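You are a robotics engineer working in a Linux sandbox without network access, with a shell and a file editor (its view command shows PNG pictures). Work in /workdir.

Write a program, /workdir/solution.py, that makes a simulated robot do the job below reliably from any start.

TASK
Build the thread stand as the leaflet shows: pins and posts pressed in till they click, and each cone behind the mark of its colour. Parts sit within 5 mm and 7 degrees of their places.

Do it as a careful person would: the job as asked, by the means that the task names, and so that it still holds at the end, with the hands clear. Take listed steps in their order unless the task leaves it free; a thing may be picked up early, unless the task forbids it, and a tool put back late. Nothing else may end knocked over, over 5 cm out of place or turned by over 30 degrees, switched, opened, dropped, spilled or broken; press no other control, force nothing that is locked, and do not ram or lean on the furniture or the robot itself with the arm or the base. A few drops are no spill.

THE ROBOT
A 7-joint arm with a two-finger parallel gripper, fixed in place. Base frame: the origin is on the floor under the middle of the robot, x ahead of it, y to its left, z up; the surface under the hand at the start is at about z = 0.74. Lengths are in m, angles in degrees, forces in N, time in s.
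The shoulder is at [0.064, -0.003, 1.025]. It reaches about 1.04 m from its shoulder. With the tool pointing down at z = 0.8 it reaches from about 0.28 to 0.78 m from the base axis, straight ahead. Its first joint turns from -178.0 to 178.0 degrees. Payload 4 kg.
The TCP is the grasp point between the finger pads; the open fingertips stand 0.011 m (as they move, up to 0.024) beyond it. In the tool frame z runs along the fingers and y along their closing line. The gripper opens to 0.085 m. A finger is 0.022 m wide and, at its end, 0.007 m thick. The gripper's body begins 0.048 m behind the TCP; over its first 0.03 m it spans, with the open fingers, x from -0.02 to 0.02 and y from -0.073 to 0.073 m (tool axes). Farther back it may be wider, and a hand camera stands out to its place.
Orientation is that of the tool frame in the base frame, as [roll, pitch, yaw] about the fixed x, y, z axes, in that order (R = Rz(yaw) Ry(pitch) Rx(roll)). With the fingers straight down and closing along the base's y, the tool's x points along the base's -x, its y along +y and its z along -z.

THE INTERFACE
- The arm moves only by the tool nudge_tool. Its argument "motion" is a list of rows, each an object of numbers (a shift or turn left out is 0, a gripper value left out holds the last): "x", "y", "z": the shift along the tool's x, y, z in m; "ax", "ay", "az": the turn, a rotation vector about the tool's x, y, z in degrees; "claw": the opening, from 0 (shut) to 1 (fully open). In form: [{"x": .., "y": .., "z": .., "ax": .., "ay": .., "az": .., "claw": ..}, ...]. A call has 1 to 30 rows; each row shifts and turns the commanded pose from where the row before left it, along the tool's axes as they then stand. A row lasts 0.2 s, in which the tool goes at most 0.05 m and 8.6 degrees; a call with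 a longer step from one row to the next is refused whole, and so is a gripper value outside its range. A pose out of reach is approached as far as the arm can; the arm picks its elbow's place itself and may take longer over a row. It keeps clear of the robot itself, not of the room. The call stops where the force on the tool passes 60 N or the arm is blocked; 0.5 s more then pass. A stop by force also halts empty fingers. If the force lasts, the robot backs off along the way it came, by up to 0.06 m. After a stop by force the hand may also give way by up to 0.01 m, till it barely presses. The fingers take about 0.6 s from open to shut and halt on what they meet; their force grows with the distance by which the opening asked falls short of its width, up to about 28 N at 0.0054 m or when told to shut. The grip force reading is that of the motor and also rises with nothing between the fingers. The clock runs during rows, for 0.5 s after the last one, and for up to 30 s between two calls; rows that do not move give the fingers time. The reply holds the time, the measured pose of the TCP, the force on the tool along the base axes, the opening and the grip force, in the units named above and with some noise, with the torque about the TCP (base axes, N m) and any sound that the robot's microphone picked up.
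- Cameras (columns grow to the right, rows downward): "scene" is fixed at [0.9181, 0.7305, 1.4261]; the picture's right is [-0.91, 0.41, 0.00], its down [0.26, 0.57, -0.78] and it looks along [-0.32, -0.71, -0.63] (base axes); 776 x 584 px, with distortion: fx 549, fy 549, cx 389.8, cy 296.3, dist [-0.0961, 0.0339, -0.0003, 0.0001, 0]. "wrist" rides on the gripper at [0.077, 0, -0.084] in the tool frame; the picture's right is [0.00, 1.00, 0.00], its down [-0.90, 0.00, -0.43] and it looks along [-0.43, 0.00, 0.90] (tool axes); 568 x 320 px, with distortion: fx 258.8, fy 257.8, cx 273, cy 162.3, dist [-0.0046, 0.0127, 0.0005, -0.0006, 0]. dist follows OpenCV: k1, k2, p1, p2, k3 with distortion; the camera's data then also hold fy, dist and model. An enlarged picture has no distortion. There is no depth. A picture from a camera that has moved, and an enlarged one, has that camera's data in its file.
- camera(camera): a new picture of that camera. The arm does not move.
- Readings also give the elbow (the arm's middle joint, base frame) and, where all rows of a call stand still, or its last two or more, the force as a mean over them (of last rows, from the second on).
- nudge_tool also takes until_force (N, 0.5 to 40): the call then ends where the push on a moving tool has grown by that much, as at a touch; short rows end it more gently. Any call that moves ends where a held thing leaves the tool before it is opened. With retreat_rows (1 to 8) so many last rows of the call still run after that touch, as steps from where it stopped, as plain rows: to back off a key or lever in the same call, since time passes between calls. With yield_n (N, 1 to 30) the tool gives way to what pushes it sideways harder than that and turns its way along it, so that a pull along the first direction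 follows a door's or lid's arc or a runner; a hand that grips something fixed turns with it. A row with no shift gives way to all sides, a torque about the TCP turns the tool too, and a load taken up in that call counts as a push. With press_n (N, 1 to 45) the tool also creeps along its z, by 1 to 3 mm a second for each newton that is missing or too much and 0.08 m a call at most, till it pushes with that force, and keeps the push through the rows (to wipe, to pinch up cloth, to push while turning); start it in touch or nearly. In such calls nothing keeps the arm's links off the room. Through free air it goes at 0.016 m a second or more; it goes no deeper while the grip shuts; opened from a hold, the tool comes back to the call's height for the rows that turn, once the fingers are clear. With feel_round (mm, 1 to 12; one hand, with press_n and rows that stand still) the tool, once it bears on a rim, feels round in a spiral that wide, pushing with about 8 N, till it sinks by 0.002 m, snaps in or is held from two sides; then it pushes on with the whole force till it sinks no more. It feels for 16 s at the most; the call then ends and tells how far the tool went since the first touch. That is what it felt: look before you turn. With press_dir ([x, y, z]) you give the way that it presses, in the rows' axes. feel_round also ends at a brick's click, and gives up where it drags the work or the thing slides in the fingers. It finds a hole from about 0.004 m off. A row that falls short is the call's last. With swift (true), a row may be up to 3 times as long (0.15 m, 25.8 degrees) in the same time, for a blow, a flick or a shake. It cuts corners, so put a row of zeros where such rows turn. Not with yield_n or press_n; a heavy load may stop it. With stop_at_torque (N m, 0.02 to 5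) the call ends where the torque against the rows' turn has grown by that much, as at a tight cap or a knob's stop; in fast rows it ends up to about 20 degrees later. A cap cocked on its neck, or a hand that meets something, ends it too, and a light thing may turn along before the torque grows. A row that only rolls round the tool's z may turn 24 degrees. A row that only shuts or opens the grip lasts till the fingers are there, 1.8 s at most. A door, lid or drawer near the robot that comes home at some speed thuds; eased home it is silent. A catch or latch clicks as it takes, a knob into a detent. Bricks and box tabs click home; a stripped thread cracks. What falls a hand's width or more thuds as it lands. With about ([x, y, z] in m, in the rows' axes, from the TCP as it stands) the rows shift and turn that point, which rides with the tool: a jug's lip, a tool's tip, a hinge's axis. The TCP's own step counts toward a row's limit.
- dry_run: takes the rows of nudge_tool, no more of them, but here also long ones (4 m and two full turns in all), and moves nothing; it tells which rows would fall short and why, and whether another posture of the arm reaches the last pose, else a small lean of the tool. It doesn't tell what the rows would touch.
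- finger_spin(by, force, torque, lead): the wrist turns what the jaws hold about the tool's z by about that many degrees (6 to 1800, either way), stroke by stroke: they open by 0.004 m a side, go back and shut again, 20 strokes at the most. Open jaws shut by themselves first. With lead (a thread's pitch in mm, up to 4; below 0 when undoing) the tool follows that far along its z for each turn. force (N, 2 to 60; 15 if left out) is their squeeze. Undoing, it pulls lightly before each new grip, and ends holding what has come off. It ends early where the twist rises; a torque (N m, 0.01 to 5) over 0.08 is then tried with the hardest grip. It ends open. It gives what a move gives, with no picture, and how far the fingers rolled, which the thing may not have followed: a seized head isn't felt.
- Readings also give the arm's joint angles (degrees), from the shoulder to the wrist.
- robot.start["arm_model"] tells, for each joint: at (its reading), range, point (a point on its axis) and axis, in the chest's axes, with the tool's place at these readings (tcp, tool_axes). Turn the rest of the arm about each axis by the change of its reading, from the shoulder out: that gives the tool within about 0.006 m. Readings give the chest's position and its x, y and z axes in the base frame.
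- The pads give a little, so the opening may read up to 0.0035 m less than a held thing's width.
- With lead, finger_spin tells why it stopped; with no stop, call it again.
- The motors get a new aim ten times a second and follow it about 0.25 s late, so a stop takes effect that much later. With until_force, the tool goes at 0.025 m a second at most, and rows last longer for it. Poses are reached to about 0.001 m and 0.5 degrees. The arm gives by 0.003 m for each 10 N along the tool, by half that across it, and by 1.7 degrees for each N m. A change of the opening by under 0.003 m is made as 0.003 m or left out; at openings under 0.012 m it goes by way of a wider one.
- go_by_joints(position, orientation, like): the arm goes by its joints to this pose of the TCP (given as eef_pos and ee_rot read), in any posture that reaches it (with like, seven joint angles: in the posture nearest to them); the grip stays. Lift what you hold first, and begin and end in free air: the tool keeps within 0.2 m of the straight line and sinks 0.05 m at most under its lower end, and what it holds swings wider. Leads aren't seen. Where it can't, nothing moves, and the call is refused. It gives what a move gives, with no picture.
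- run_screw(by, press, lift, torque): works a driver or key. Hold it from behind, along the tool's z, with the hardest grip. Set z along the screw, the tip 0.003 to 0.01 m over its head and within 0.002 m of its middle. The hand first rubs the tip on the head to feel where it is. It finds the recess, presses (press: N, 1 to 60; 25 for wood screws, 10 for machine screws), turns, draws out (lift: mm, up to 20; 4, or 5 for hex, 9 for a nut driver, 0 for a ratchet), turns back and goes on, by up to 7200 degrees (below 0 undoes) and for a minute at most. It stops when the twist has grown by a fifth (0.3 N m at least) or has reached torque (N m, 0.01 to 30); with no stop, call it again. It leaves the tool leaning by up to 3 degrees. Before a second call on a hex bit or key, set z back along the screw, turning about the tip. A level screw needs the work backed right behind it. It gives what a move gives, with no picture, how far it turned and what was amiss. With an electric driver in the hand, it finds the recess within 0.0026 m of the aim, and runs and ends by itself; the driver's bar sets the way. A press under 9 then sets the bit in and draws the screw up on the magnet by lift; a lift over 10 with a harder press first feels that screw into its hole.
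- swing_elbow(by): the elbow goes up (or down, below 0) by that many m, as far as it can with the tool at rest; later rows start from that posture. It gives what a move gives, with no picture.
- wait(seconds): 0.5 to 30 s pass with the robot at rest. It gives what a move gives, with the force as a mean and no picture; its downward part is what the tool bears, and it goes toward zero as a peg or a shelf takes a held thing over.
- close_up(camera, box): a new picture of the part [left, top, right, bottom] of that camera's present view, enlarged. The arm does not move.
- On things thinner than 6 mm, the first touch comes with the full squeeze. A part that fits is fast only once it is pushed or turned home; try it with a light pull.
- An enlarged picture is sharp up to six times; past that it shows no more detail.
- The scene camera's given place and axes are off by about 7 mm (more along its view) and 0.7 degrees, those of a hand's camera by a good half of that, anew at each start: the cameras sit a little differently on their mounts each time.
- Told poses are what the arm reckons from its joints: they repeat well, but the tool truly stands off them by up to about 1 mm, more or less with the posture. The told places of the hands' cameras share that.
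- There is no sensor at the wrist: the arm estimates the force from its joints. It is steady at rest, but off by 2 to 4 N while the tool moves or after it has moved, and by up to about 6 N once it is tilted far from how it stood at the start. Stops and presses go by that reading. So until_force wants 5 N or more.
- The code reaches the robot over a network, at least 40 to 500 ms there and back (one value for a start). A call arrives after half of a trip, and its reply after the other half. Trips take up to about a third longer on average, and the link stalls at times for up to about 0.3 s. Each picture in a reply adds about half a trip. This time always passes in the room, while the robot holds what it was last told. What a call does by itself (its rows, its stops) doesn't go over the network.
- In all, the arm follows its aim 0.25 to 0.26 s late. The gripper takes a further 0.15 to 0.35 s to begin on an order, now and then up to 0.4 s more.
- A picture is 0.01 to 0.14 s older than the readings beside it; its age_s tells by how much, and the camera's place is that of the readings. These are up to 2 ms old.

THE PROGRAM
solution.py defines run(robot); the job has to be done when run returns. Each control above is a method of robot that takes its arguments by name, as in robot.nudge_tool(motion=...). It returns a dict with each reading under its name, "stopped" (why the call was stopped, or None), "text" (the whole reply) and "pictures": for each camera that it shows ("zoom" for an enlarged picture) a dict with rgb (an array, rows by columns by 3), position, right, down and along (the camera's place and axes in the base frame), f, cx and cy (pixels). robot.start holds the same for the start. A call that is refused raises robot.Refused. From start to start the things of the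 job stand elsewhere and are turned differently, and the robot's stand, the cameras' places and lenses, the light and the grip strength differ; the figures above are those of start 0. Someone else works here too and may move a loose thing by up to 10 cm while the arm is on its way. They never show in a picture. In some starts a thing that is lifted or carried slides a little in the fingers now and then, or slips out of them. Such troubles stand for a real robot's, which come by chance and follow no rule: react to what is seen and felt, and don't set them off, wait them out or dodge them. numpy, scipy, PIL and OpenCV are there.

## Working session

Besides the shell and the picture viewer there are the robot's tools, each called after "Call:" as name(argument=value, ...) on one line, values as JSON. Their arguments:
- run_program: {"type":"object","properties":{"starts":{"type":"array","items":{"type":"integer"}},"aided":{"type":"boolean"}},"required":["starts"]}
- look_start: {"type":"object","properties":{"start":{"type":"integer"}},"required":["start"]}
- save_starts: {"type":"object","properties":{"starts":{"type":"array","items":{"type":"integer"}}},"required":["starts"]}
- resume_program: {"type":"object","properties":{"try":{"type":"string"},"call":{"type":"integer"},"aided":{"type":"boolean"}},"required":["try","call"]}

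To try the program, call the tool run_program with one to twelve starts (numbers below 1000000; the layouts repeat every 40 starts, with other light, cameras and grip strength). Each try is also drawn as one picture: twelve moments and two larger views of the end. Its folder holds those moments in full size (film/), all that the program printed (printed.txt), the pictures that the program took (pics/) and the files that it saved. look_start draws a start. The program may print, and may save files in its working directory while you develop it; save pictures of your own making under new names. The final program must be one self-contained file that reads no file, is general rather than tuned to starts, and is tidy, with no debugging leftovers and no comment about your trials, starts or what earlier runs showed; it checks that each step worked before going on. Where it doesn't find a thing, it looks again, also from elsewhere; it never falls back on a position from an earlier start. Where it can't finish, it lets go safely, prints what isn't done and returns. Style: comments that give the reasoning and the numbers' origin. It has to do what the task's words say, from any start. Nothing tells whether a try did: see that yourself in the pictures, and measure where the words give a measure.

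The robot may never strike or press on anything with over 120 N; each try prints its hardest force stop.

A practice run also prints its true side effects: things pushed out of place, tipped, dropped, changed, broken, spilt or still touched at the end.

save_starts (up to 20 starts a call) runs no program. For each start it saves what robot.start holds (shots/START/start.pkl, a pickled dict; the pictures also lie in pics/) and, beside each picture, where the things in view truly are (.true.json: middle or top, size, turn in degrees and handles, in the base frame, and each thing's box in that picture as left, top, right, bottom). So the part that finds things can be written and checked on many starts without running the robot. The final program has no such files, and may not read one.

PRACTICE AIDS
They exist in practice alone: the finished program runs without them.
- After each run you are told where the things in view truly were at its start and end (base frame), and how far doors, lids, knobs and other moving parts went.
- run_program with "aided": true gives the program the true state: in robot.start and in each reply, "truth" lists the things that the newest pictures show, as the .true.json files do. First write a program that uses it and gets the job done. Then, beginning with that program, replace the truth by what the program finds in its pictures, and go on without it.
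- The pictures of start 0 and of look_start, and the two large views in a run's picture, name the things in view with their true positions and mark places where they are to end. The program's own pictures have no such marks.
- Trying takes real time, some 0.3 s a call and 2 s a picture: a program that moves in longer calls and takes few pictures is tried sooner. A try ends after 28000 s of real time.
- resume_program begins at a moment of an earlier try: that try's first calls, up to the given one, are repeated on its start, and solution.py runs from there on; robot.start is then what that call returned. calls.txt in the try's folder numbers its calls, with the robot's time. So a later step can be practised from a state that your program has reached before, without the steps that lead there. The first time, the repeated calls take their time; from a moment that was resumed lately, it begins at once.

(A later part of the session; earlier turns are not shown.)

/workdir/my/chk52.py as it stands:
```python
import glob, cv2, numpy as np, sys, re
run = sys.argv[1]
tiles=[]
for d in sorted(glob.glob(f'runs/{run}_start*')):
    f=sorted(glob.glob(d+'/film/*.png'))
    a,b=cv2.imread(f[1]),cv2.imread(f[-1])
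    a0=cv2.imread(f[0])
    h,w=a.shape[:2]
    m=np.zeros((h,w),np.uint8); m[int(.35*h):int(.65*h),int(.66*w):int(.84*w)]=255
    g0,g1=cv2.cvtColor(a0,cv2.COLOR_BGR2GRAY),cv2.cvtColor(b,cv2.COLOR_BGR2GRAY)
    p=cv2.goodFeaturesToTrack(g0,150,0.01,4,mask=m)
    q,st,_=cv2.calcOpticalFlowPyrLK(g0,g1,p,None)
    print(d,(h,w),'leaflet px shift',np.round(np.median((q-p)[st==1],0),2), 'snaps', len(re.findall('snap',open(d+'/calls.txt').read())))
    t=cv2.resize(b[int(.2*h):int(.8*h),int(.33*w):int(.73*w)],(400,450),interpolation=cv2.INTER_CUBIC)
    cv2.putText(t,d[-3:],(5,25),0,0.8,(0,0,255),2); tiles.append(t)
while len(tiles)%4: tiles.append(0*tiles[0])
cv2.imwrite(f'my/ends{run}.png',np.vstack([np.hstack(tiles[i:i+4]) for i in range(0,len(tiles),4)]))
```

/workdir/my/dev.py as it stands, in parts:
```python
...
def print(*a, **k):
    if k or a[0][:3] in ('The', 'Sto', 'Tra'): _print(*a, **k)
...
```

View /workdir/my/ends052.png

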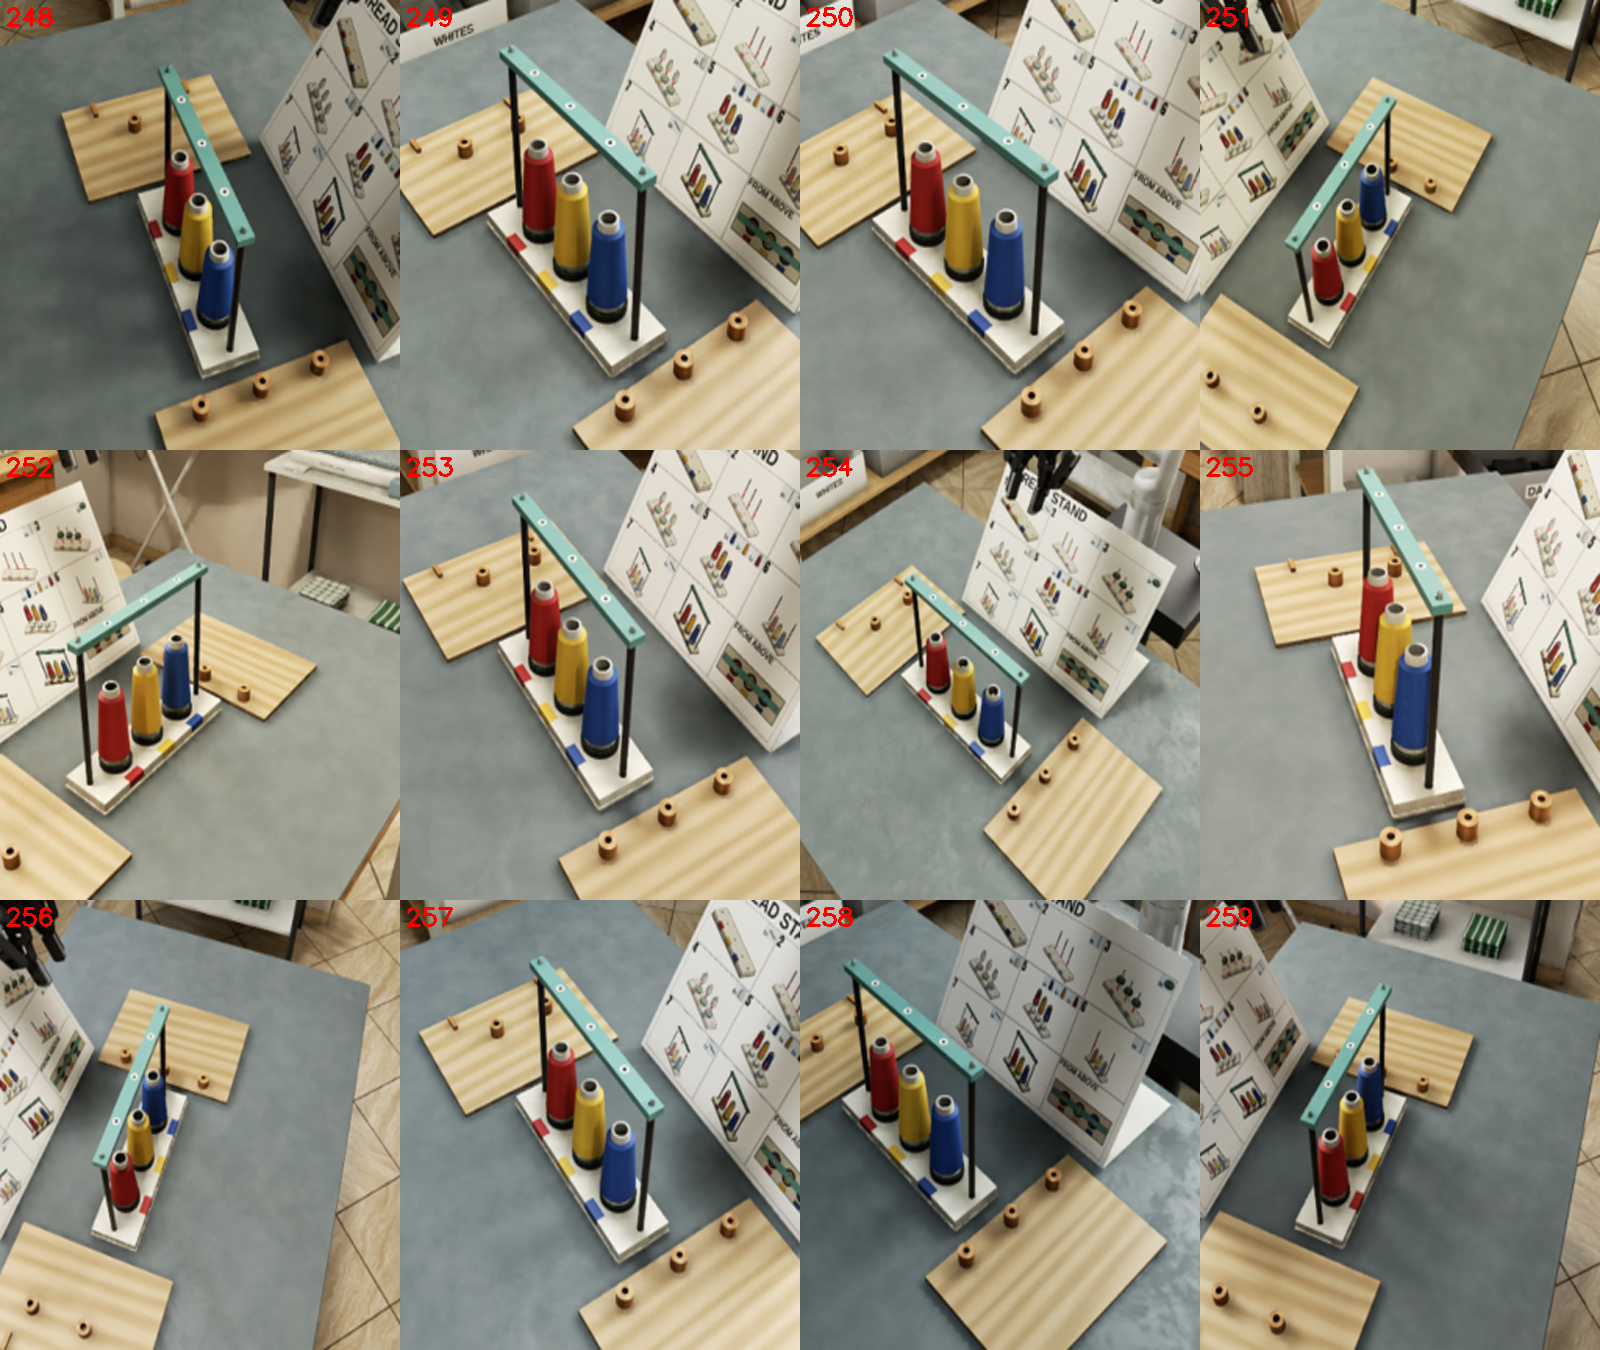

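Call:
run_program(starts=[260,261,262,263,264,265,266,267,268,269,270,271])

```text
start 260: the program ran to its end; ended at 683 s after 431 calls; force stops 0; side effects: none; picture: runs/053_start260/film.png
truly, at the start (base frame, m): thread stand base middle [0.75, -0.01, 0.751], turned 90.0 degrees; felted saucer middle [0.75, -0.225, 0.753], turned 90.0 degrees; cone holder middle [0.754, 0.251, 0.768], turned 88.0 degrees; red overlocker cone middle [0.668, 0.335, 0.803], turned 88.0 degrees; felted saucer middle [0.66, -0.225, 0.753], turned 90.0 degrees; cone holder middle [0.664, 0.255, 0.768], turned 88.0 degrees; yellow overlocker cone middle [0.578, 0.339, 0.803], turned 88.0 degrees; felted saucer middle [0.57, -0.225, 0.753], turned 90.0 degrees; cone holder middle [0.575, 0.259, 0.768], turned 88.0 degrees; blue overlocker cone middle [0.758, 0.331, 0.803], turned 88.0 degrees; thread guide middle [0.66, -0.365, 0.761], turned 180.0 degrees; spool pin middle [0.752, 0.191, 0.81], turned 88.0 degrees; spool pin middle [0.662, 0.195, 0.81], turned 88.0 degrees; spool pin middle [0.572, 0.199, 0.81], turned 88.0 degrees; tall post middle [0.69, -0.305, 0.864], turned 90.0 degrees; tall post middle [0.59, -0.305, 0.864], turned 90.0 degrees
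truly, at the end (base frame, m): thread stand base middle [0.689, -0.01, 0.751], turned 90.0 degrees; felted saucer middle [0.684, 0.068, 0.767], turned 106.0 degrees; red overlocker cone middle [0.686, -0.088, 0.828], turned 55.0 degrees; felted saucer middle [0.686, -0.01, 0.767], turned 105.0 degrees; cone holder middle [0.684, -0.011, 0.793], turned 57.0 degrees; yellow overlocker cone middle [0.684, -0.011, 0.828], turned 47.0 degrees; felted saucer middle [0.686, -0.088, 0.767], turned 155.0 degrees; blue overlocker cone middle [0.684, 0.067, 0.828], turned 47.0 degrees; thread guide middle [0.685, -0.01, 0.968], turned 90.0 degrees; spool pin middle [0.684, 0.067, 0.811], turned 73.0 degrees; spool pin middle [0.685, -0.01, 0.811], turned 74.0 degrees; spool pin middle [0.685, -0.088, 0.811], turned 72.0 degrees; tall post middle [0.685, -0.145, 0.865], turned 120.0 degrees; tall post middle [0.685, 0.125, 0.865], turned 120.0 degrees; thread stand leaflet middle [0.395, -0.035, 0.873], turned 89.0 degrees
The thread stand is built.

start 261: the program ran to its end; ended at 628 s after 434 calls; force stops 0; side effects: none; picture: runs/053_start261/film.png
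truly, at the start (base frame, m): thread stand base middle [0.75, -0.01, 0.751], turned 90.0 degrees; felted saucer middle [0.75, -0.225, 0.753], turned 90.0 degrees; cone holder middle [0.75, 0.247, 0.768], turned 90.0 degrees; red overlocker cone middle [0.66, 0.327, 0.803], turned 90.0 degrees; felted saucer middle [0.66, -0.225, 0.753], turned 90.0 degrees; cone holder middle [0.66, 0.247, 0.768], turned 90.0 degrees; yellow overlocker cone middle [0.57, 0.327, 0.803], turned 90.0 degrees; felted saucer middle [0.57, -0.225, 0.753], turned 90.0 degrees; cone holder middle [0.57, 0.247, 0.768], turned 90.0 degrees; blue overlocker cone middle [0.75, 0.327, 0.803], turned 90.0 degrees; thread guide middle [0.66, -0.365, 0.761], turned 180.0 degrees; spool pin middle [0.75, 0.187, 0.81], turned 90.0 degrees; spool pin middle [0.66, 0.187, 0.81], turned 90.0 degrees; spool pin middle [0.57, 0.187, 0.81], turned 90.0 degrees; tall post middle [0.69, -0.305, 0.864], turned 90.0 degrees; tall post middle [0.59, -0.305, 0.864], turned 90.0 degrees
truly, at the end (base frame, m): thread stand base middle [0.689, -0.01, 0.751], turned 90.0 degrees; felted saucer middle [0.685, 0.068, 0.767], turned 105.0 degrees; red overlocker cone middle [0.684, -0.087, 0.828], turned 60.0 degrees; felted saucer middle [0.685, -0.01, 0.767], turned 105.0 degrees; cone holder middle [0.684, -0.009, 0.793], turned 60.0 degrees; yellow overlocker cone middle [0.684, -0.009, 0.828], turned 50.0 degrees; felted saucer middle [0.685, -0.088, 0.767], turned 140.0 degrees; blue overlocker cone middle [0.686, 0.068, 0.828], turned 40.0 degrees; thread guide middle [0.685, -0.01, 0.968], turned 90.0 degrees; spool pin middle [0.685, -0.01, 0.811], turned 75.0 degrees; spool pin middle [0.686, 0.068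, 0.811], turned 75.0 degrees; spool pin middle [0.684, -0.087, 0.811], turned 75.0 degrees; tall post middle [0.684, -0.145, 0.865], turned 120.0 degrees; tall post middle [0.686, 0.125, 0.865], turned 120.0 degrees; thread stand leaflet middle [0.392, 0.008, 0.873], turned 90.0 degrees
The thread stand is built.

start 262: the program ran to its end; ended at 632 s after 437 calls; force stops 0; side effects: none; picture: runs/053_start262/film.png
truly, at the start (base frame, m): thread stand base middle [0.75, -0.01, 0.751], turned 90.0 degrees; felted saucer middle [0.75, -0.225, 0.753], turned 90.0 degrees; cone holder middle [0.75, 0.247, 0.768], turned 90.0 degrees; red overlocker cone middle [0.66, 0.327, 0.803], turned 90.0 degrees; felted saucer middle [0.66, -0.225, 0.753], turned 90.0 degrees; cone holder middle [0.66, 0.247, 0.768], turned 90.0 degrees; yellow overlocker cone middle [0.57, 0.327, 0.803], turned 90.0 degrees; felted saucer middle [0.57, -0.225, 0.753], turned 90.0 degrees; cone holder middle [0.57, 0.247, 0.768], turned 90.0 degrees; blue overlocker cone middle [0.75, 0.327, 0.803], turned 90.0 degrees; thread guide middle [0.66, -0.365, 0.761], turned 180.0 degrees; spool pin middle [0.75, 0.187, 0.81], turned 90.0 degrees; spool pin middle [0.66, 0.187, 0.81], turned 90.0 degrees; spool pin middle [0.57, 0.187, 0.81], turned 90.0 degrees; tall post middle [0.69, -0.305, 0.864], turned 90.0 degrees; tall post middle [0.59, -0.305, 0.864], turned 90.0 degrees
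truly, at the end (base frame, m): thread stand base middle [0.685, -0.001, 0.751], turned 90.0 degrees; felted saucer middle [0.682, 0.077, 0.767], turned 105.0 degrees; red overlocker cone middle [0.68, -0.078, 0.828], turned 60.0 degrees; felted saucer middle [0.681, -0.001, 0.767], turned 102.0 degrees; cone holder middle [0.68, -0.001, 0.793], turned 60.0 degrees; yellow overlocker cone middle [0.68, -0.001, 0.828], turned 50.0 degrees; felted saucer middle [0.68, -0.079, 0.767], turned 140.0 degrees; blue overlocker cone middle [0.682, 0.076, 0.828], turned 50.0 degrees; thread guide middle [0.682, -0.001, 0.968], turned 89.0 degrees; spool pin middle [0.68, -0.001, 0.811], turned 75.0 degrees; spool pin middle [0.682, 0.076, 0.811], turned 75.0 degrees; spool pin middle [0.681, -0.079, 0.811], turned 75.0 degrees; tall post middle [0.68, -0.136, 0.865], turned 120.0 degrees; tall post middle [0.682, 0.134, 0.865], turned 120.0 degrees; thread stand leaflet middle [0.396, 0.013, 0.873], turned 90.0 degrees
saucer: it slipped out of the fingers
The thread stand is built.

start 263: the program ran to its end; ended at 736 s after 427 calls; force stops 0; side effects: none; picture: runs/053_start263/film.png
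truly, at the start (base frame, m): thread stand base middle [0.75, -0.01, 0.751], turned 90.0 degrees; felted saucer middle [0.75, -0.225, 0.753], turned 90.0 degrees; cone holder middle [0.75, 0.247, 0.768], turned 90.0 degrees; red overlocker cone middle [0.66, 0.327, 0.803], turned 90.0 degrees; felted saucer middle [0.66, -0.225, 0.753], turned 90.0 degrees; cone holder middle [0.66, 0.247, 0.768], turned 90.0 degrees; yellow overlocker cone middle [0.57, 0.327, 0.803], turned 90.0 degrees; felted saucer middle [0.57, -0.225, 0.753], turned 90.0 degrees; cone holder middle [0.57, 0.247, 0.768], turned 90.0 degrees; blue overlocker cone middle [0.75, 0.327, 0.803], turned 90.0 degrees; thread guide middle [0.66, -0.365, 0.761], turned 180.0 degrees; spool pin middle [0.75, 0.187, 0.81], turned 90.0 degrees; spool pin middle [0.66, 0.187, 0.81], turned 90.0 degrees; spool pin middle [0.57, 0.187, 0.81], turned 90.0 degrees; tall post middle [0.69, -0.305, 0.864], turned 90.0 degrees; tall post middle [0.59, -0.305, 0.864], turned 90.0 degrees
truly, at the end (base frame, m): thread stand base middle [0.689, -0.01, 0.751], turned 90.0 degrees; felted saucer middle [0.685, 0.068, 0.767], turned 106.0 degrees; red overlocker cone middle [0.685, -0.089, 0.828], turned 59.0 degrees; felted saucer middle [0.685, -0.011, 0.767], turned 105.0 degrees; cone holder middle [0.684, -0.011, 0.793], turned 60.0 degrees; yellow overlocker cone middle [0.684, -0.011, 0.828], turned 50.0 degrees; felted saucer middle [0.685, -0.088, 0.767], turned 140.0 degrees; blue overlocker cone middle [0.684, 0.068, 0.828], turned 40.0 degrees; thread guide middle [0.685, -0.01, 0.968], turned 89.0 degrees; spool pin middle [0.685, -0.01, 0.811], turned 75.0 degrees; spool pin middle [0.685, 0.068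, 0.811], turned 74.0 degrees; spool pin middle [0.685, -0.088, 0.811], turned 75.0 degrees; tall post middle [0.684, -0.145, 0.865], turned 120.0 degrees; tall post middle [0.686, 0.125, 0.865], turned 120.0 degrees; thread stand leaflet middle [0.394, -0.014, 0.873], turned 90.0 degrees
The thread stand is built.

start 264: the program ran to its end; ended at 608 s after 417 calls; force stops 0; side effects: none; picture: runs/053_start264/film.png
truly, at the start (base frame, m): thread stand base middle [0.75, -0.01, 0.751], turned 90.0 degrees; felted saucer middle [0.75, -0.225, 0.753], turned 90.0 degrees; cone holder middle [0.75, 0.247, 0.768], turned 90.0 degrees; red overlocker cone middle [0.66, 0.327, 0.803], turned 90.0 degrees; felted saucer middle [0.66, -0.225, 0.753], turned 90.0 degrees; cone holder middle [0.66, 0.247, 0.768], turned 90.0 degrees; yellow overlocker cone middle [0.57, 0.327, 0.803], turned 90.0 degrees; felted saucer middle [0.57, -0.225, 0.753], turned 90.0 degrees; cone holder middle [0.57, 0.247, 0.768], turned 90.0 degrees; blue overlocker cone middle [0.75, 0.327, 0.803], turned 90.0 degrees; thread guide middle [0.66, -0.365, 0.761], turned 180.0 degrees; spool pin middle [0.75, 0.187, 0.81], turned 90.0 degrees; spool pin middle [0.66, 0.187, 0.81], turned 90.0 degrees; spool pin middle [0.57, 0.187, 0.81], turned 90.0 degrees; tall post middle [0.69, -0.305, 0.864], turned 90.0 degrees; tall post middle [0.59, -0.305, 0.864], turned 90.0 degrees
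truly, at the end (base frame, m): thread stand base middle [0.689, -0.01, 0.751], turned 90.0 degrees; felted saucer middle [0.685, 0.067, 0.767], turned 105.0 degrees; red overlocker cone middle [0.685, -0.087, 0.828], turned 60.0 degrees; felted saucer middle [0.685, -0.011, 0.767], turned 105.0 degrees; cone holder middle [0.686, -0.011, 0.793], turned 60.0 degrees; yellow overlocker cone middle [0.686, -0.011, 0.828], turned 50.0 degrees; felted saucer middle [0.686, -0.089, 0.767], turned 140.0 degrees; blue overlocker cone middle [0.686, 0.068, 0.828], turned 50.0 degrees; thread guide middle [0.686, -0.011, 0.968], turned 90.0 degrees; spool pin middle [0.686, -0.011, 0.811], turned 75.0 degrees; spool pin middle [0.686, 0.068, 0.811], turned 75.0 degrees; spool pin middle [0.686, -0.088, 0.811], turned 75.0 degrees; tall post middle [0.685, -0.145, 0.865], turned 120.0 degrees; tall post middle [0.686, 0.125, 0.865], turned 120.0 degrees; thread stand leaflet middle [0.389, -0.017, 0.873], turned 88.0 degrees
The thread stand is built.

start 265: the program ran to its end; ended at 926 s after 577 calls; force stops 0; side effects: none; picture: runs/053_start265/film.png
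truly, at the start (base frame, m): thread stand base middle [0.75, -0.01, 0.751], turned 90.0 degrees; felted saucer middle [0.75, -0.225, 0.753], turned 90.0 degrees; cone holder middle [0.75, 0.247, 0.768], turned 90.0 degrees; red overlocker cone middle [0.66, 0.327, 0.803], turned 90.0 degrees; felted saucer middle [0.66, -0.225, 0.753], turned 90.0 degrees; cone holder middle [0.66, 0.247, 0.768], turned 90.0 degrees; yellow overlocker cone middle [0.57, 0.327, 0.803], turned 90.0 degrees; felted saucer middle [0.57, -0.225, 0.753], turned 90.0 degrees; cone holder middle [0.57, 0.247, 0.768], turned 90.0 degrees; blue overlocker cone middle [0.75, 0.327, 0.803], turned 90.0 degrees; thread guide middle [0.66, -0.365, 0.761], turned 180.0 degrees; spool pin middle [0.75, 0.187, 0.81], turned 90.0 degrees; spool pin middle [0.66, 0.187, 0.81], turned 90.0 degrees; spool pin middle [0.57, 0.187, 0.81], turned 90.0 degrees; tall post middle [0.69, -0.305, 0.864], turned 90.0 degrees; tall post middle [0.59, -0.305, 0.864], turned 90.0 degrees
truly, at the end (base frame, m): thread stand base middle [0.689, -0.01, 0.751], turned 90.0 degrees; felted saucer middle [0.685, 0.068, 0.767], turned 105.0 degrees; red overlocker cone middle [0.685, -0.089, 0.828], turned 60.0 degrees; felted saucer middle [0.685, -0.01, 0.767], turned 108.0 degrees; cone holder middle [0.686, -0.01, 0.793], turned 61.0 degrees; yellow overlocker cone middle [0.686, -0.01, 0.828], turned -103.0 degrees; felted saucer middle [0.685, -0.088, 0.767], turned 140.0 degrees; blue overlocker cone middle [0.686, 0.069, 0.828], turned 40.0 degrees; thread guide middle [0.685, -0.01, 0.968], turned 89.0 degrees; spool pin middle [0.685, -0.01, 0.811], turned 95.0 degrees; spool pin middle [0.685, 0.068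, 0.811], turned 75.0 degrees; spool pin middle [0.685, -0.089, 0.811], turned 75.0 degrees; tall post middle [0.684, -0.145, 0.865], turned 120.0 degrees; tall post middle [0.686, 0.125, 0.865], turned 113.0 degrees; thread stand leaflet middle [0.385, 0.0, 0.873], turned 90.0 degrees
pin: it slipped out of the fingers
pin: it does not click
yellow cone: it slipped out of the fingers
guide: it slipped out of the fingers
The thread stand is built.

start 266: the program ran to its end; ended at 648 s after 424 calls; force stops 0; side effects: none; picture: runs/053_start266/film.png
truly, at the start (base frame, m): thread stand base middle [0.75, -0.01, 0.751], turned 90.0 degrees; felted saucer middle [0.75, -0.225, 0.753], turned 90.0 degrees; cone holder middle [0.75, 0.247, 0.768], turned 90.0 degrees; red overlocker cone middle [0.66, 0.327, 0.803], turned 90.0 degrees; felted saucer middle [0.66, -0.225, 0.753], turned 90.0 degrees; cone holder middle [0.66, 0.247, 0.768], turned 90.0 degrees; yellow overlocker cone middle [0.57, 0.327, 0.803], turned 90.0 degrees; felted saucer middle [0.57, -0.225, 0.753], turned 90.0 degrees; cone holder middle [0.57, 0.247, 0.768], turned 90.0 degrees; blue overlocker cone middle [0.75, 0.327, 0.803], turned 90.0 degrees; thread guide middle [0.66, -0.365, 0.761], turned 180.0 degrees; spool pin middle [0.75, 0.187, 0.81], turned 90.0 degrees; spool pin middle [0.66, 0.187, 0.81], turned 90.0 degrees; spool pin middle [0.57, 0.187, 0.81], turned 90.0 degrees; tall post middle [0.69, -0.305, 0.864], turned 90.0 degrees; tall post middle [0.59, -0.305, 0.864], turned 90.0 degrees
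truly, at the end (base frame, m): thread stand base middle [0.684, -0.01, 0.751], turned 90.0 degrees; felted saucer middle [0.681, 0.068, 0.767], turned 105.0 degrees; red overlocker cone middle [0.681, -0.087, 0.828], turned 60.0 degrees; felted saucer middle [0.681, -0.01, 0.767], turned 105.0 degrees; cone holder middle [0.681, -0.011, 0.793], turned 60.0 degrees; yellow overlocker cone middle [0.681, -0.011, 0.828], turned 50.0 degrees; felted saucer middle [0.681, -0.087, 0.767], turned 140.0 degrees; blue overlocker cone middle [0.681, 0.069, 0.828], turned 40.0 degrees; thread guide middle [0.68, -0.01, 0.968], turned 90.0 degrees; spool pin middle [0.681, -0.01, 0.811], turned 75.0 degrees; spool pin middle [0.681, 0.068, 0.811], turned 75.0 degrees; spool pin middle [0.681, -0.087, 0.811], turned 75.0 degrees; tall post middle [0.68, -0.145, 0.865], turned 120.0 degrees; tall post middle [0.681, 0.125, 0.865], turned 120.0 degrees; thread stand leaflet middle [0.393, 0.085, 0.873], turned 89.0 degrees
The thread stand is built.

start 267: the program ran to its end; ended at 666 s after 449 calls; force stops 0; side effects: none; picture: runs/053_start267/film.png
truly, at the start (base frame, m): thread stand base middle [0.75, -0.01, 0.751], turned 90.0 degrees; felted saucer middle [0.75, -0.225, 0.753], turned 90.0 degrees; cone holder middle [0.75, 0.247, 0.768], turned 90.0 degrees; red overlocker cone middle [0.66, 0.327, 0.803], turned 90.0 degrees; felted saucer middle [0.66, -0.225, 0.753], turned 90.0 degrees; cone holder middle [0.66, 0.247, 0.768], turned 90.0 degrees; yellow overlocker cone middle [0.57, 0.327, 0.803], turned 90.0 degrees; felted saucer middle [0.57, -0.225, 0.753], turned 90.0 degrees; cone holder middle [0.57, 0.247, 0.768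], turned 90.0 degrees; blue overlocker cone middle [0.75, 0.327, 0.803], turned 90.0 degrees; thread guide middle [0.66, -0.365, 0.761], turned 180.0 degrees; spool pin middle [0.75, 0.187, 0.81], turned 90.0 degrees; spool pin middle [0.66, 0.187, 0.81], turned 90.0 degrees; spool pin middle [0.57, 0.187, 0.81], turned 90.0 degrees; tall post middle [0.69, -0.305, 0.864], turned 90.0 degrees; tall post middle [0.59, -0.305, 0.864], turned 90.0 degrees
truly, at the end (base frame, m): thread stand base middle [0.69, -0.01, 0.751], turned 90.0 degrees; felted saucer middle [0.687, 0.068, 0.767], turned 106.0 degrees; red overlocker cone middle [0.686, -0.088, 0.828], turned 60.0 degrees; felted saucer middle [0.686, -0.01, 0.767], turned 105.0 degrees; cone holder middle [0.686, -0.01, 0.793], turned 60.0 degrees; yellow overlocker cone middle [0.686, -0.01, 0.828], turned 50.0 degrees; felted saucer middle [0.686, -0.087, 0.767], turned 140.0 degrees; blue overlocker cone middle [0.686, 0.069, 0.828], turned 40.0 degrees; thread guide middle [0.685, -0.01, 0.968], turned 90.0 degrees; spool pin middle [0.686, -0.01, 0.811], turned 75.0 degrees; spool pin middle [0.686, 0.068, 0.811], turned 75.0 degrees; spool pin middle [0.685, -0.088, 0.811], turned 75.0 degrees; tall post middle [0.685, -0.145, 0.865], turned 120.0 degrees; tall post middle [0.687, 0.125, 0.865], turned 120.0 degrees; thread stand leaflet middle [0.391, -0.009, 0.873], turned 90.0 degrees
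The thread stand is built.

start 268: the program ran to its end; ended at 861 s after 552 calls; force stops 0; side effects: none; picture: runs/053_start268/film.png
truly, at the start (base frame, m): thread stand base middle [0.75, -0.01, 0.751], turned 90.0 degrees; felted saucer middle [0.75, -0.225, 0.753], turned 90.0 degrees; cone holder middle [0.76, 0.251, 0.768], turned 88.0 degrees; red overlocker cone middle [0.673, 0.335, 0.803], turned 88.0 degrees; felted saucer middle [0.66, -0.225, 0.753], turned 90.0 degrees; cone holder middle [0.67, 0.255, 0.768], turned 88.0 degrees; yellow overlocker cone middle [0.583, 0.339, 0.803], turned 88.0 degrees; felted saucer middle [0.57, -0.225, 0.753], turned 90.0 degrees; cone holder middle [0.58, 0.259, 0.768], turned 88.0 degrees; blue overlocker cone middle [0.763, 0.331, 0.803], turned 88.0 degrees; thread guide middle [0.66, -0.365, 0.761], turned 180.0 degrees; spool pin middle [0.757, 0.191, 0.81], turned 88.0 degrees; spool pin middle [0.667, 0.195, 0.81], turned 88.0 degrees; spool pin middle [0.578, 0.199, 0.81], turned 88.0 degrees; tall post middle [0.69, -0.305, 0.864], turned 90.0 degrees; tall post middle [0.59, -0.305, 0.864], turned 90.0 degrees
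truly, at the end (base frame, m): thread stand base middle [0.688, -0.01, 0.751], turned 90.0 degrees; felted saucer middle [0.685, 0.068, 0.767], turned 101.0 degrees; red overlocker cone middle [0.683, -0.088, 0.828], turned 58.0 degrees; felted saucer middle [0.684, -0.01, 0.767], turned 105.0 degrees; cone holder middle [0.683, -0.01, 0.793], turned 58.0 degrees; yellow overlocker cone middle [0.683, -0.01, 0.828], turned 34.0 degrees; felted saucer middle [0.685, -0.088, 0.767], turned 140.0 degrees; blue overlocker cone middle [0.685, 0.069, 0.828], turned 58.0 degrees; thread guide middle [0.684, -0.01, 0.968], turned 90.0 degrees; spool pin middle [0.685, 0.069, 0.812], turned 75.0 degrees; spool pin middle [0.684, -0.01, 0.811], turned 72.0 degrees; spool pin middle [0.684, -0.088, 0.811], turned 74.0 degrees; tall post middle [0.684, -0.145, 0.865], turned 120.0 degrees; tall post middle [0.685, 0.125, 0.865], turned 120.0 degrees; thread stand leaflet middle [0.389, -0.019, 0.873], turned 92.0 degrees
yellow cone: it slipped out of the fingers
blue cone: it sticks on the way down
blue cone: it sticks on the way down
blue cone: it is not on its seat
The thread stand is built.

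start 269: the program ran to its end; ended at 683 s after 438 calls; force stops 0; side effects: none; picture: runs/053_start269/film.png
truly, at the start (base frame, m): thread stand base middle [0.75, -0.01, 0.751], turned 90.0 degrees; felted saucer middle [0.75, -0.225, 0.753], turned 90.0 degrees; cone holder middle [0.757, 0.253, 0.768], turned 89.0 degrees; red overlocker cone middle [0.668, 0.334, 0.803], turned 89.0 degrees; felted saucer middle [0.66, -0.225, 0.753], turned 90.0 degrees; cone holder middle [0.667, 0.254, 0.768], turned 89.0 degrees; yellow overlocker cone middle [0.578, 0.336, 0.803], turned 89.0 degrees; felted saucer middle [0.57, -0.225, 0.753], turned 90.0 degrees; cone holder middle [0.577, 0.256, 0.768], turned 89.0 degrees; blue overlocker cone middle [0.758, 0.333, 0.803], turned 89.0 degrees; thread guide middle [0.66, -0.365, 0.761], turned 180.0 degrees; spool pin middle [0.756, 0.193, 0.81], turned 89.0 degrees; spool pin middle [0.666, 0.194, 0.81], turned 89.0 degrees; spool pin middle [0.576, 0.196, 0.81], turned 89.0 degrees; tall post middle [0.69, -0.305, 0.864], turned 90.0 degrees; tall post middle [0.59, -0.305, 0.864], turned 90.0 degrees
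truly, at the end (base frame, m): thread stand base middle [0.689, -0.01, 0.751], turned 90.0 degrees; felted saucer middle [0.685, 0.068, 0.767], turned 105.0 degrees; red overlocker cone middle [0.684, -0.087, 0.828], turned 59.0 degrees; felted saucer middle [0.686, -0.01, 0.767], turned 105.0 degrees; cone holder middle [0.686, -0.01, 0.793], turned 60.0 degrees; yellow overlocker cone middle [0.686, -0.01, 0.828], turned 49.0 degrees; felted saucer middle [0.685, -0.087, 0.767], turned 140.0 degrees; blue overlocker cone middle [0.685, 0.067, 0.828], turned 39.0 degrees; thread guide middle [0.685, -0.011, 0.968], turned 90.0 degrees; spool pin middle [0.685, 0.068, 0.811], turned 74.0 degrees; spool pin middle [0.685, -0.01, 0.811], turned 74.0 degrees; spool pin middle [0.685, -0.087, 0.812], turned 74.0 degrees; tall post middle [0.685, -0.145, 0.865], turned 120.0 degrees; tall post middle [0.685, 0.125, 0.865], turned 120.0 degrees; thread stand leaflet middle [0.389, 0.004, 0.873], turned 89.0 degrees
holder: it is no longer where it was
The thread stand is built.

start 270: the program ran to its end; ended at 728 s after 428 calls; force stops 0; side effects: none; picture: runs/053_start270/film.png
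truly, at the start (base frame, m): thread stand base middle [0.75, -0.01, 0.751], turned 90.0 degrees; felted saucer middle [0.75, -0.225, 0.753], turned 90.0 degrees; cone holder middle [0.75, 0.247, 0.768], turned 90.0 degrees; red overlocker cone middle [0.66, 0.327, 0.803], turned 90.0 degrees; felted saucer middle [0.66, -0.225, 0.753], turned 90.0 degrees; cone holder middle [0.66, 0.247, 0.768], turned 90.0 degrees; yellow overlocker cone middle [0.57, 0.327, 0.803], turned 90.0 degrees; felted saucer middle [0.57, -0.225, 0.753], turned 90.0 degrees; cone holder middle [0.57, 0.247, 0.768], turned 90.0 degrees; blue overlocker cone middle [0.75, 0.327, 0.803], turned 90.0 degrees; thread guide middle [0.66, -0.365, 0.761], turned 180.0 degrees; spool pin middle [0.75, 0.187, 0.81], turned 90.0 degrees; spool pin middle [0.66, 0.187, 0.81], turned 90.0 degrees; spool pin middle [0.57, 0.187, 0.81], turned 90.0 degrees; tall post middle [0.69, -0.305, 0.864], turned 90.0 degrees; tall post middle [0.59, -0.305, 0.864], turned 90.0 degrees
truly, at the end (base frame, m): thread stand base middle [0.69, -0.01, 0.751], turned 90.0 degrees; felted saucer middle [0.686, 0.067, 0.767], turned 105.0 degrees; red overlocker cone middle [0.687, -0.087, 0.828], turned 60.0 degrees; felted saucer middle [0.686, -0.011, 0.767], turned 106.0 degrees; cone holder middle [0.687, -0.01, 0.793], turned 60.0 degrees; yellow overlocker cone middle [0.687, -0.01, 0.828], turned 50.0 degrees; felted saucer middle [0.685, -0.087, 0.767], turned 140.0 degrees; blue overlocker cone middle [0.685, 0.068, 0.828], turned 40.0 degrees; thread guide middle [0.686, -0.01, 0.968], turned 89.0 degrees; spool pin middle [0.686, -0.01, 0.811], turned 75.0 degrees; spool pin middle [0.686, 0.068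, 0.811], turned 75.0 degrees; spool pin middle [0.686, -0.088, 0.811], turned 75.0 degrees; tall post middle [0.685, -0.145, 0.865], turned 120.0 degrees; tall post middle [0.686, 0.125, 0.865], turned 120.0 degrees; thread stand leaflet middle [0.39, -0.021, 0.873], turned 89.0 degrees
The thread stand is built.

start 271: the program ran to its end; ended at 660 s after 436 calls; force stops 0; side effects: none; picture: runs/053_start271/film.png
truly, at the start (base frame, m): thread stand base middle [0.75, -0.01, 0.751], turned 90.0 degrees; felted saucer middle [0.755, -0.228, 0.753], turned 90.0 degrees; cone holder middle [0.75, 0.247, 0.768], turned 90.0 degrees; red overlocker cone middle [0.66, 0.327, 0.803], turned 90.0 degrees; felted saucer middle [0.665, -0.228, 0.753], turned 90.0 degrees; cone holder middle [0.66, 0.247, 0.768], turned 90.0 degrees; yellow overlocker cone middle [0.57, 0.327, 0.803], turned 90.0 degrees; felted saucer middle [0.575, -0.227, 0.753], turned 90.0 degrees; cone holder middle [0.57, 0.247, 0.768], turned 90.0 degrees; blue overlocker cone middle [0.75, 0.327, 0.803], turned 90.0 degrees; thread guide middle [0.665, -0.368, 0.761], turned 180.0 degrees; spool pin middle [0.75, 0.187, 0.81], turned 90.0 degrees; spool pin middle [0.66, 0.187, 0.81], turned 90.0 degrees; spool pin middle [0.57, 0.187, 0.81], turned 90.0 degrees; tall post middle [0.695, -0.308, 0.864], turned 90.0 degrees; tall post middle [0.595, -0.307, 0.864], turned 90.0 degrees
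truly, at the end (base frame, m): thread stand base middle [0.689, -0.011, 0.751], turned 90.0 degrees; felted saucer middle [0.686, 0.068, 0.767], turned 105.0 degrees; red overlocker cone middle [0.687, -0.089, 0.828], turned 54.0 degrees; felted saucer middle [0.685, -0.01, 0.767], turned 105.0 degrees; cone holder middle [0.685, -0.011, 0.793], turned 65.0 degrees; yellow overlocker cone middle [0.684, -0.011, 0.828], turned 50.0 degrees; felted saucer middle [0.686, -0.088, 0.767], turned 139.0 degrees; blue overlocker cone middle [0.686, 0.067, 0.828], turned 50.0 degrees; thread guide middle [0.686, -0.01, 0.968], turned 90.0 degrees; spool pin middle [0.685, -0.011, 0.811], turned 75.0 degrees; spool pin middle [0.685, 0.067, 0.811], turned 75.0 degrees; spool pin middle [0.686, -0.089, 0.811], turned 75.0 degrees; tall post middle [0.685, -0.146, 0.865], turned 120.0 degrees; tall post middle [0.685, 0.124, 0.865], turned 120.0 degrees; thread stand leaflet middle [0.387, 0.015, 0.873], turned 91.0 degrees
red cone: it slipped out of the fingers
The thread stand is built.
```

```bash
cd /workdir; python my/chk52.py 053 | cut -c1-70; cmp solution.py runs/053_start268/solution.py && echo same; cat runs/05[23]_start*/printed.txt | sort | uniq -c; grep -l slipped runs/05[23]_start*/printed.txt
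```

```text
runs/053_start260 (400, 640) leaflet px shift [0.34 0.16] snaps 0
runs/053_start261 (400, 640) leaflet px shift [ 0.   -0.03] snaps 0
runs/053_start262 (400, 640) leaflet px shift [-0.  0.] snaps 0
runs/053_start263 (400, 640) leaflet px shift [-0.26 -0.15] snaps 0
runs/053_start264 (400, 640) leaflet px shift [-0.04  0.02] snaps 0
runs/053_start265 (400, 640) leaflet px shift [-0.   0.1] snaps 0
runs/053_start266 (400, 640) leaflet px shift [ 0. -0.] snaps 0
runs/053_start267 (400, 640) leaflet px shift [0.06 0.01] snaps 0
runs/053_start268 (400, 640) leaflet px shift [0. 0.] snaps 0
runs/053_start269 (400, 640) leaflet px shift [ 0.   -0.01] snaps 0
runs/053_start270 (400, 640) leaflet px shift [0.01 0.02] snaps 0
runs/053_start271 (400, 640) leaflet px shift [-0.02 -0.01] snaps 0
same
     24 The thread stand is built.
      1 blue cone: it is not on its seat
      2 blue cone: it sticks on the way down
      2 guide: it slipped out of the fingers
      5 holder: it is no longer where it was
      1 pin: it does not click
      1 pin: it slipped out of the fingers
      1 post: it slipped out of the fingers
      2 red cone: it slipped out of the fingers
      1 saucer: it slipped out of the fingers
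      2 yellow cone: it slipped out of the fingers
runs/052_start257/printed.txt
runs/052_start259/printed.txt
runs/053_start262/printed.txt
runs/053_start265/printed.txt
runs/053_start268/printed.txt
runs/053_start271/printed.txt
```

View /workdir/my/ends053.png

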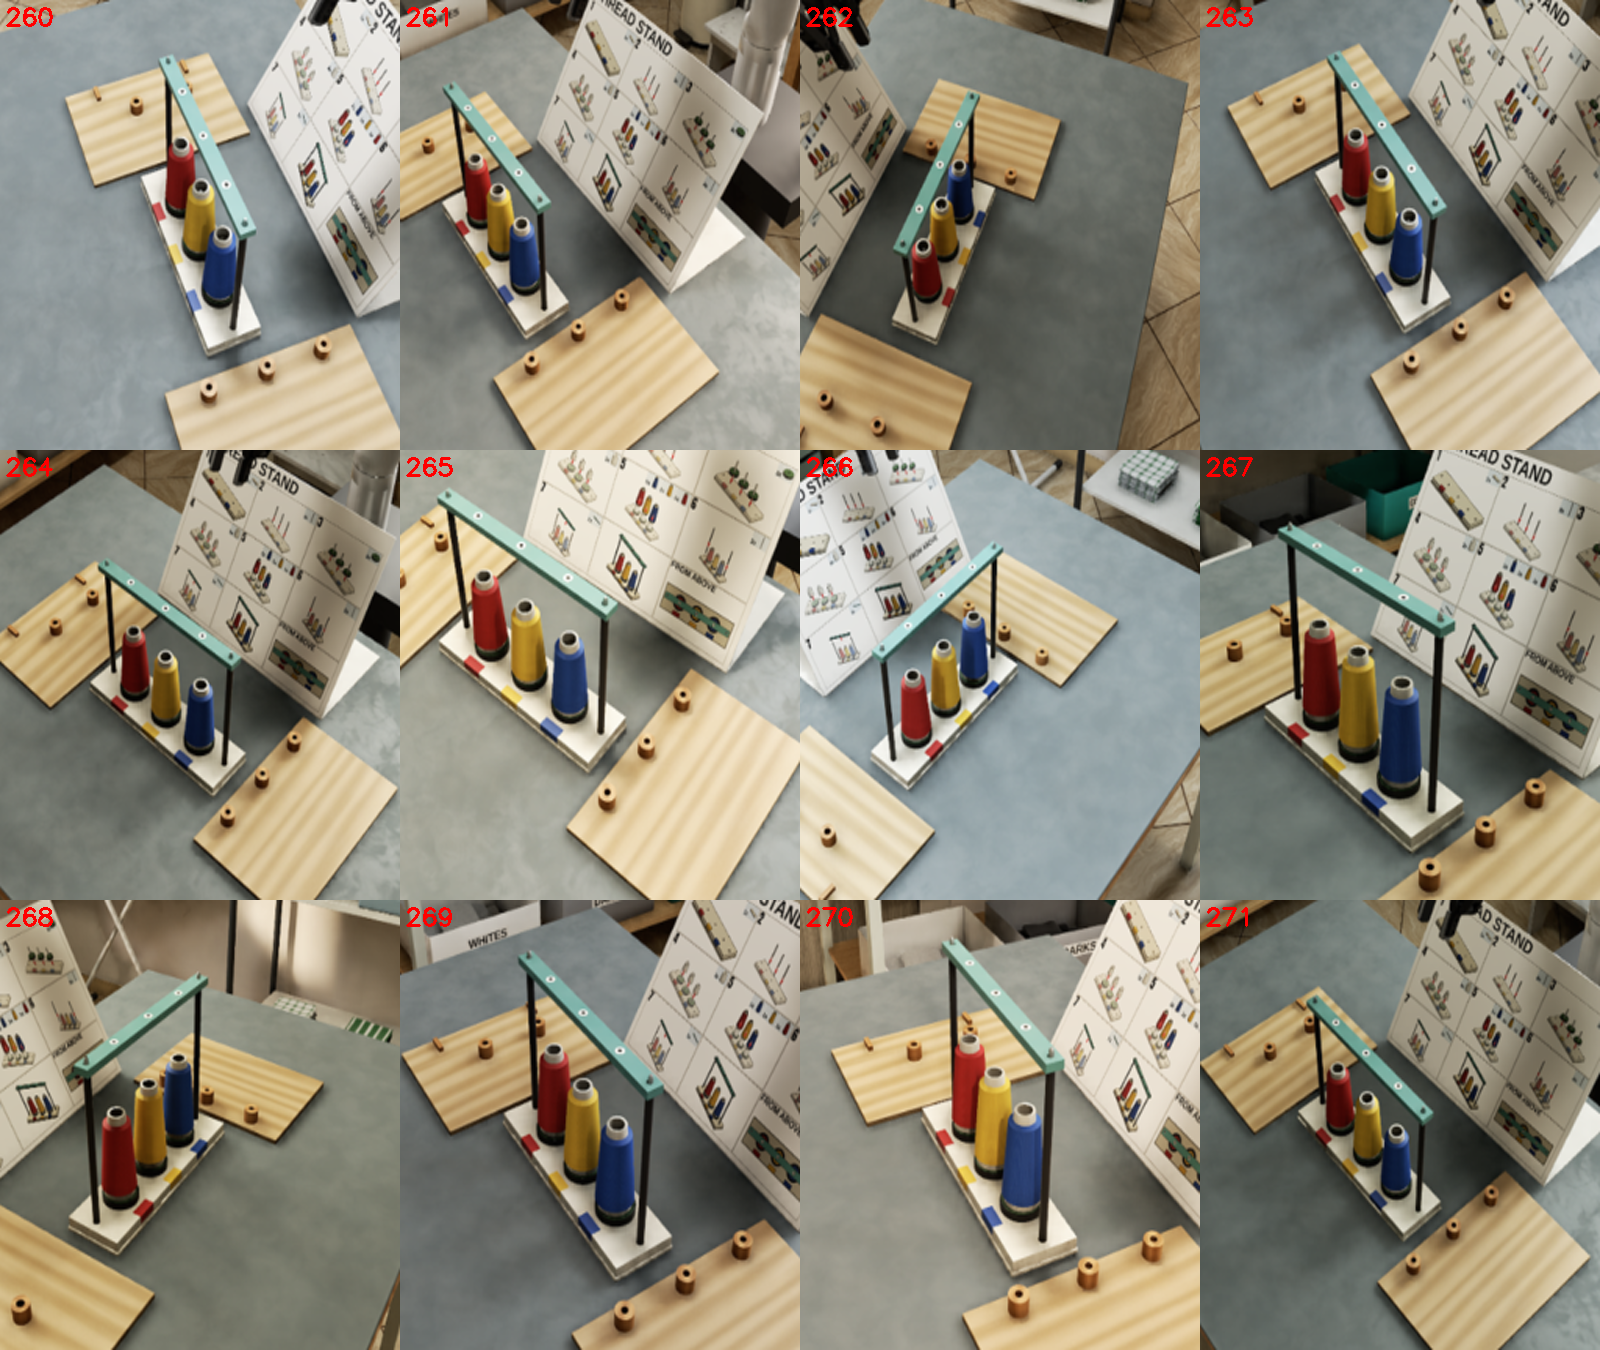

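View /workdir/runs/053_start268/film.png

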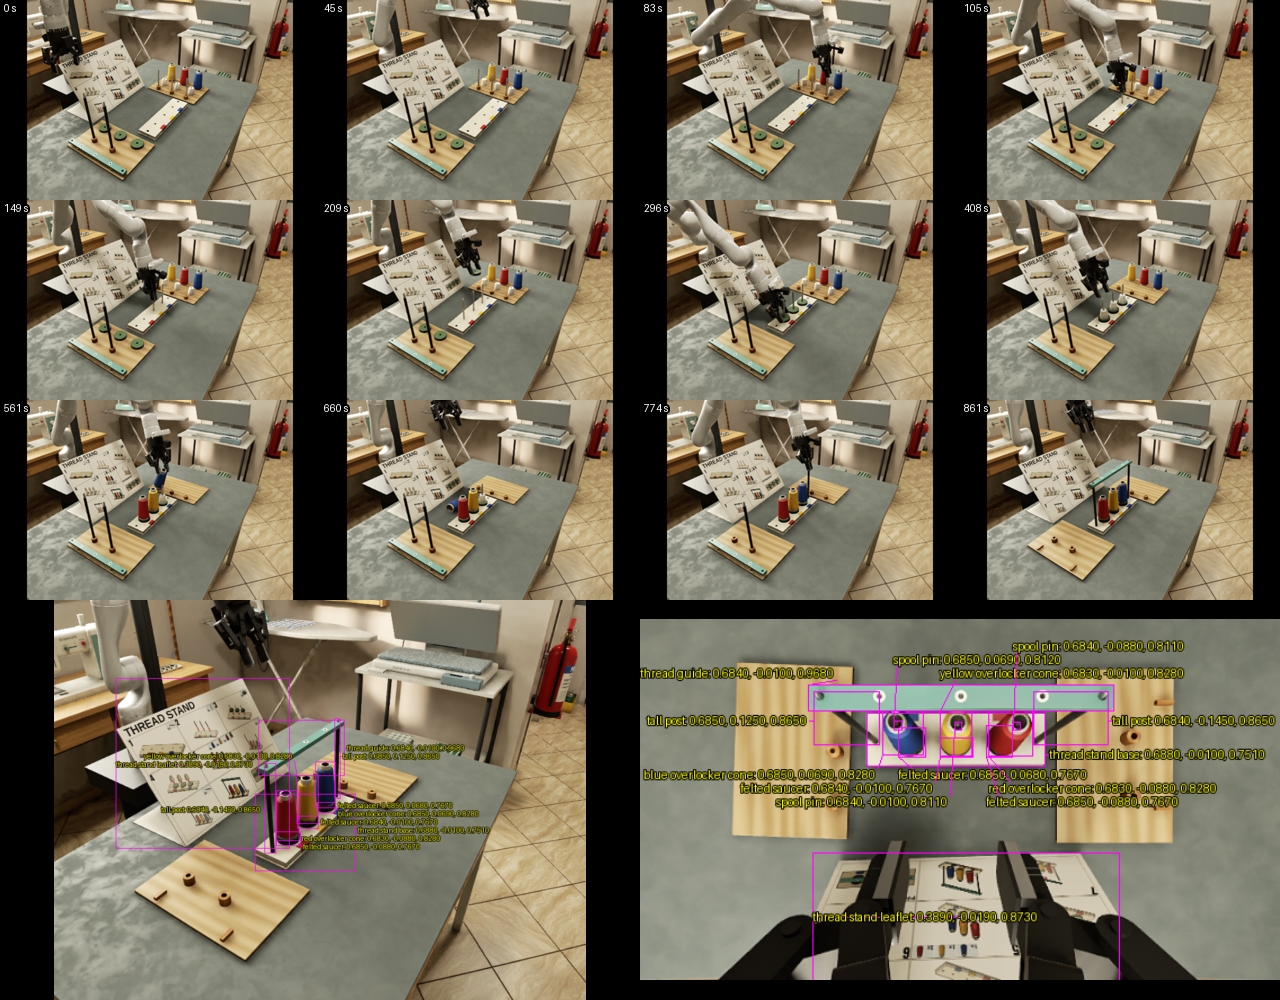

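```bash
cd /workdir/runs/053_start268; python - <<'EOF'
import glob,cv2,numpy as np,re
calls=[l.split() for l in open('calls.txt')]
times=[float(c[1]) for c in calls if c[3] in('camera','close_up')]
f=sorted(x for x in glob.glob('pics/*.png') if not x.split('/')[1].startswith('000'))
print(len(times),len(f))
sel=[(t,x) for t,x in zip(times,f) if 440<t<625]
print(len(sel))
tiles=[]
for t,x in sel[:36]:
    im=cv2.resize(cv2.imread(x),(300,170)); cv2.putText(im,f'{t:.0f}s',(4,16),0,0.55,(0,0,255),2); tiles.append(im)
while len(tiles)%6: tiles.append(0*tiles[0])
cv2.imwrite('/workdir/my/c268.png',np.vstack([np.hstack(tiles[i:i+6]) for i in range(0,len(tiles),6)]))
EOF
```

```text
148 148
36
```

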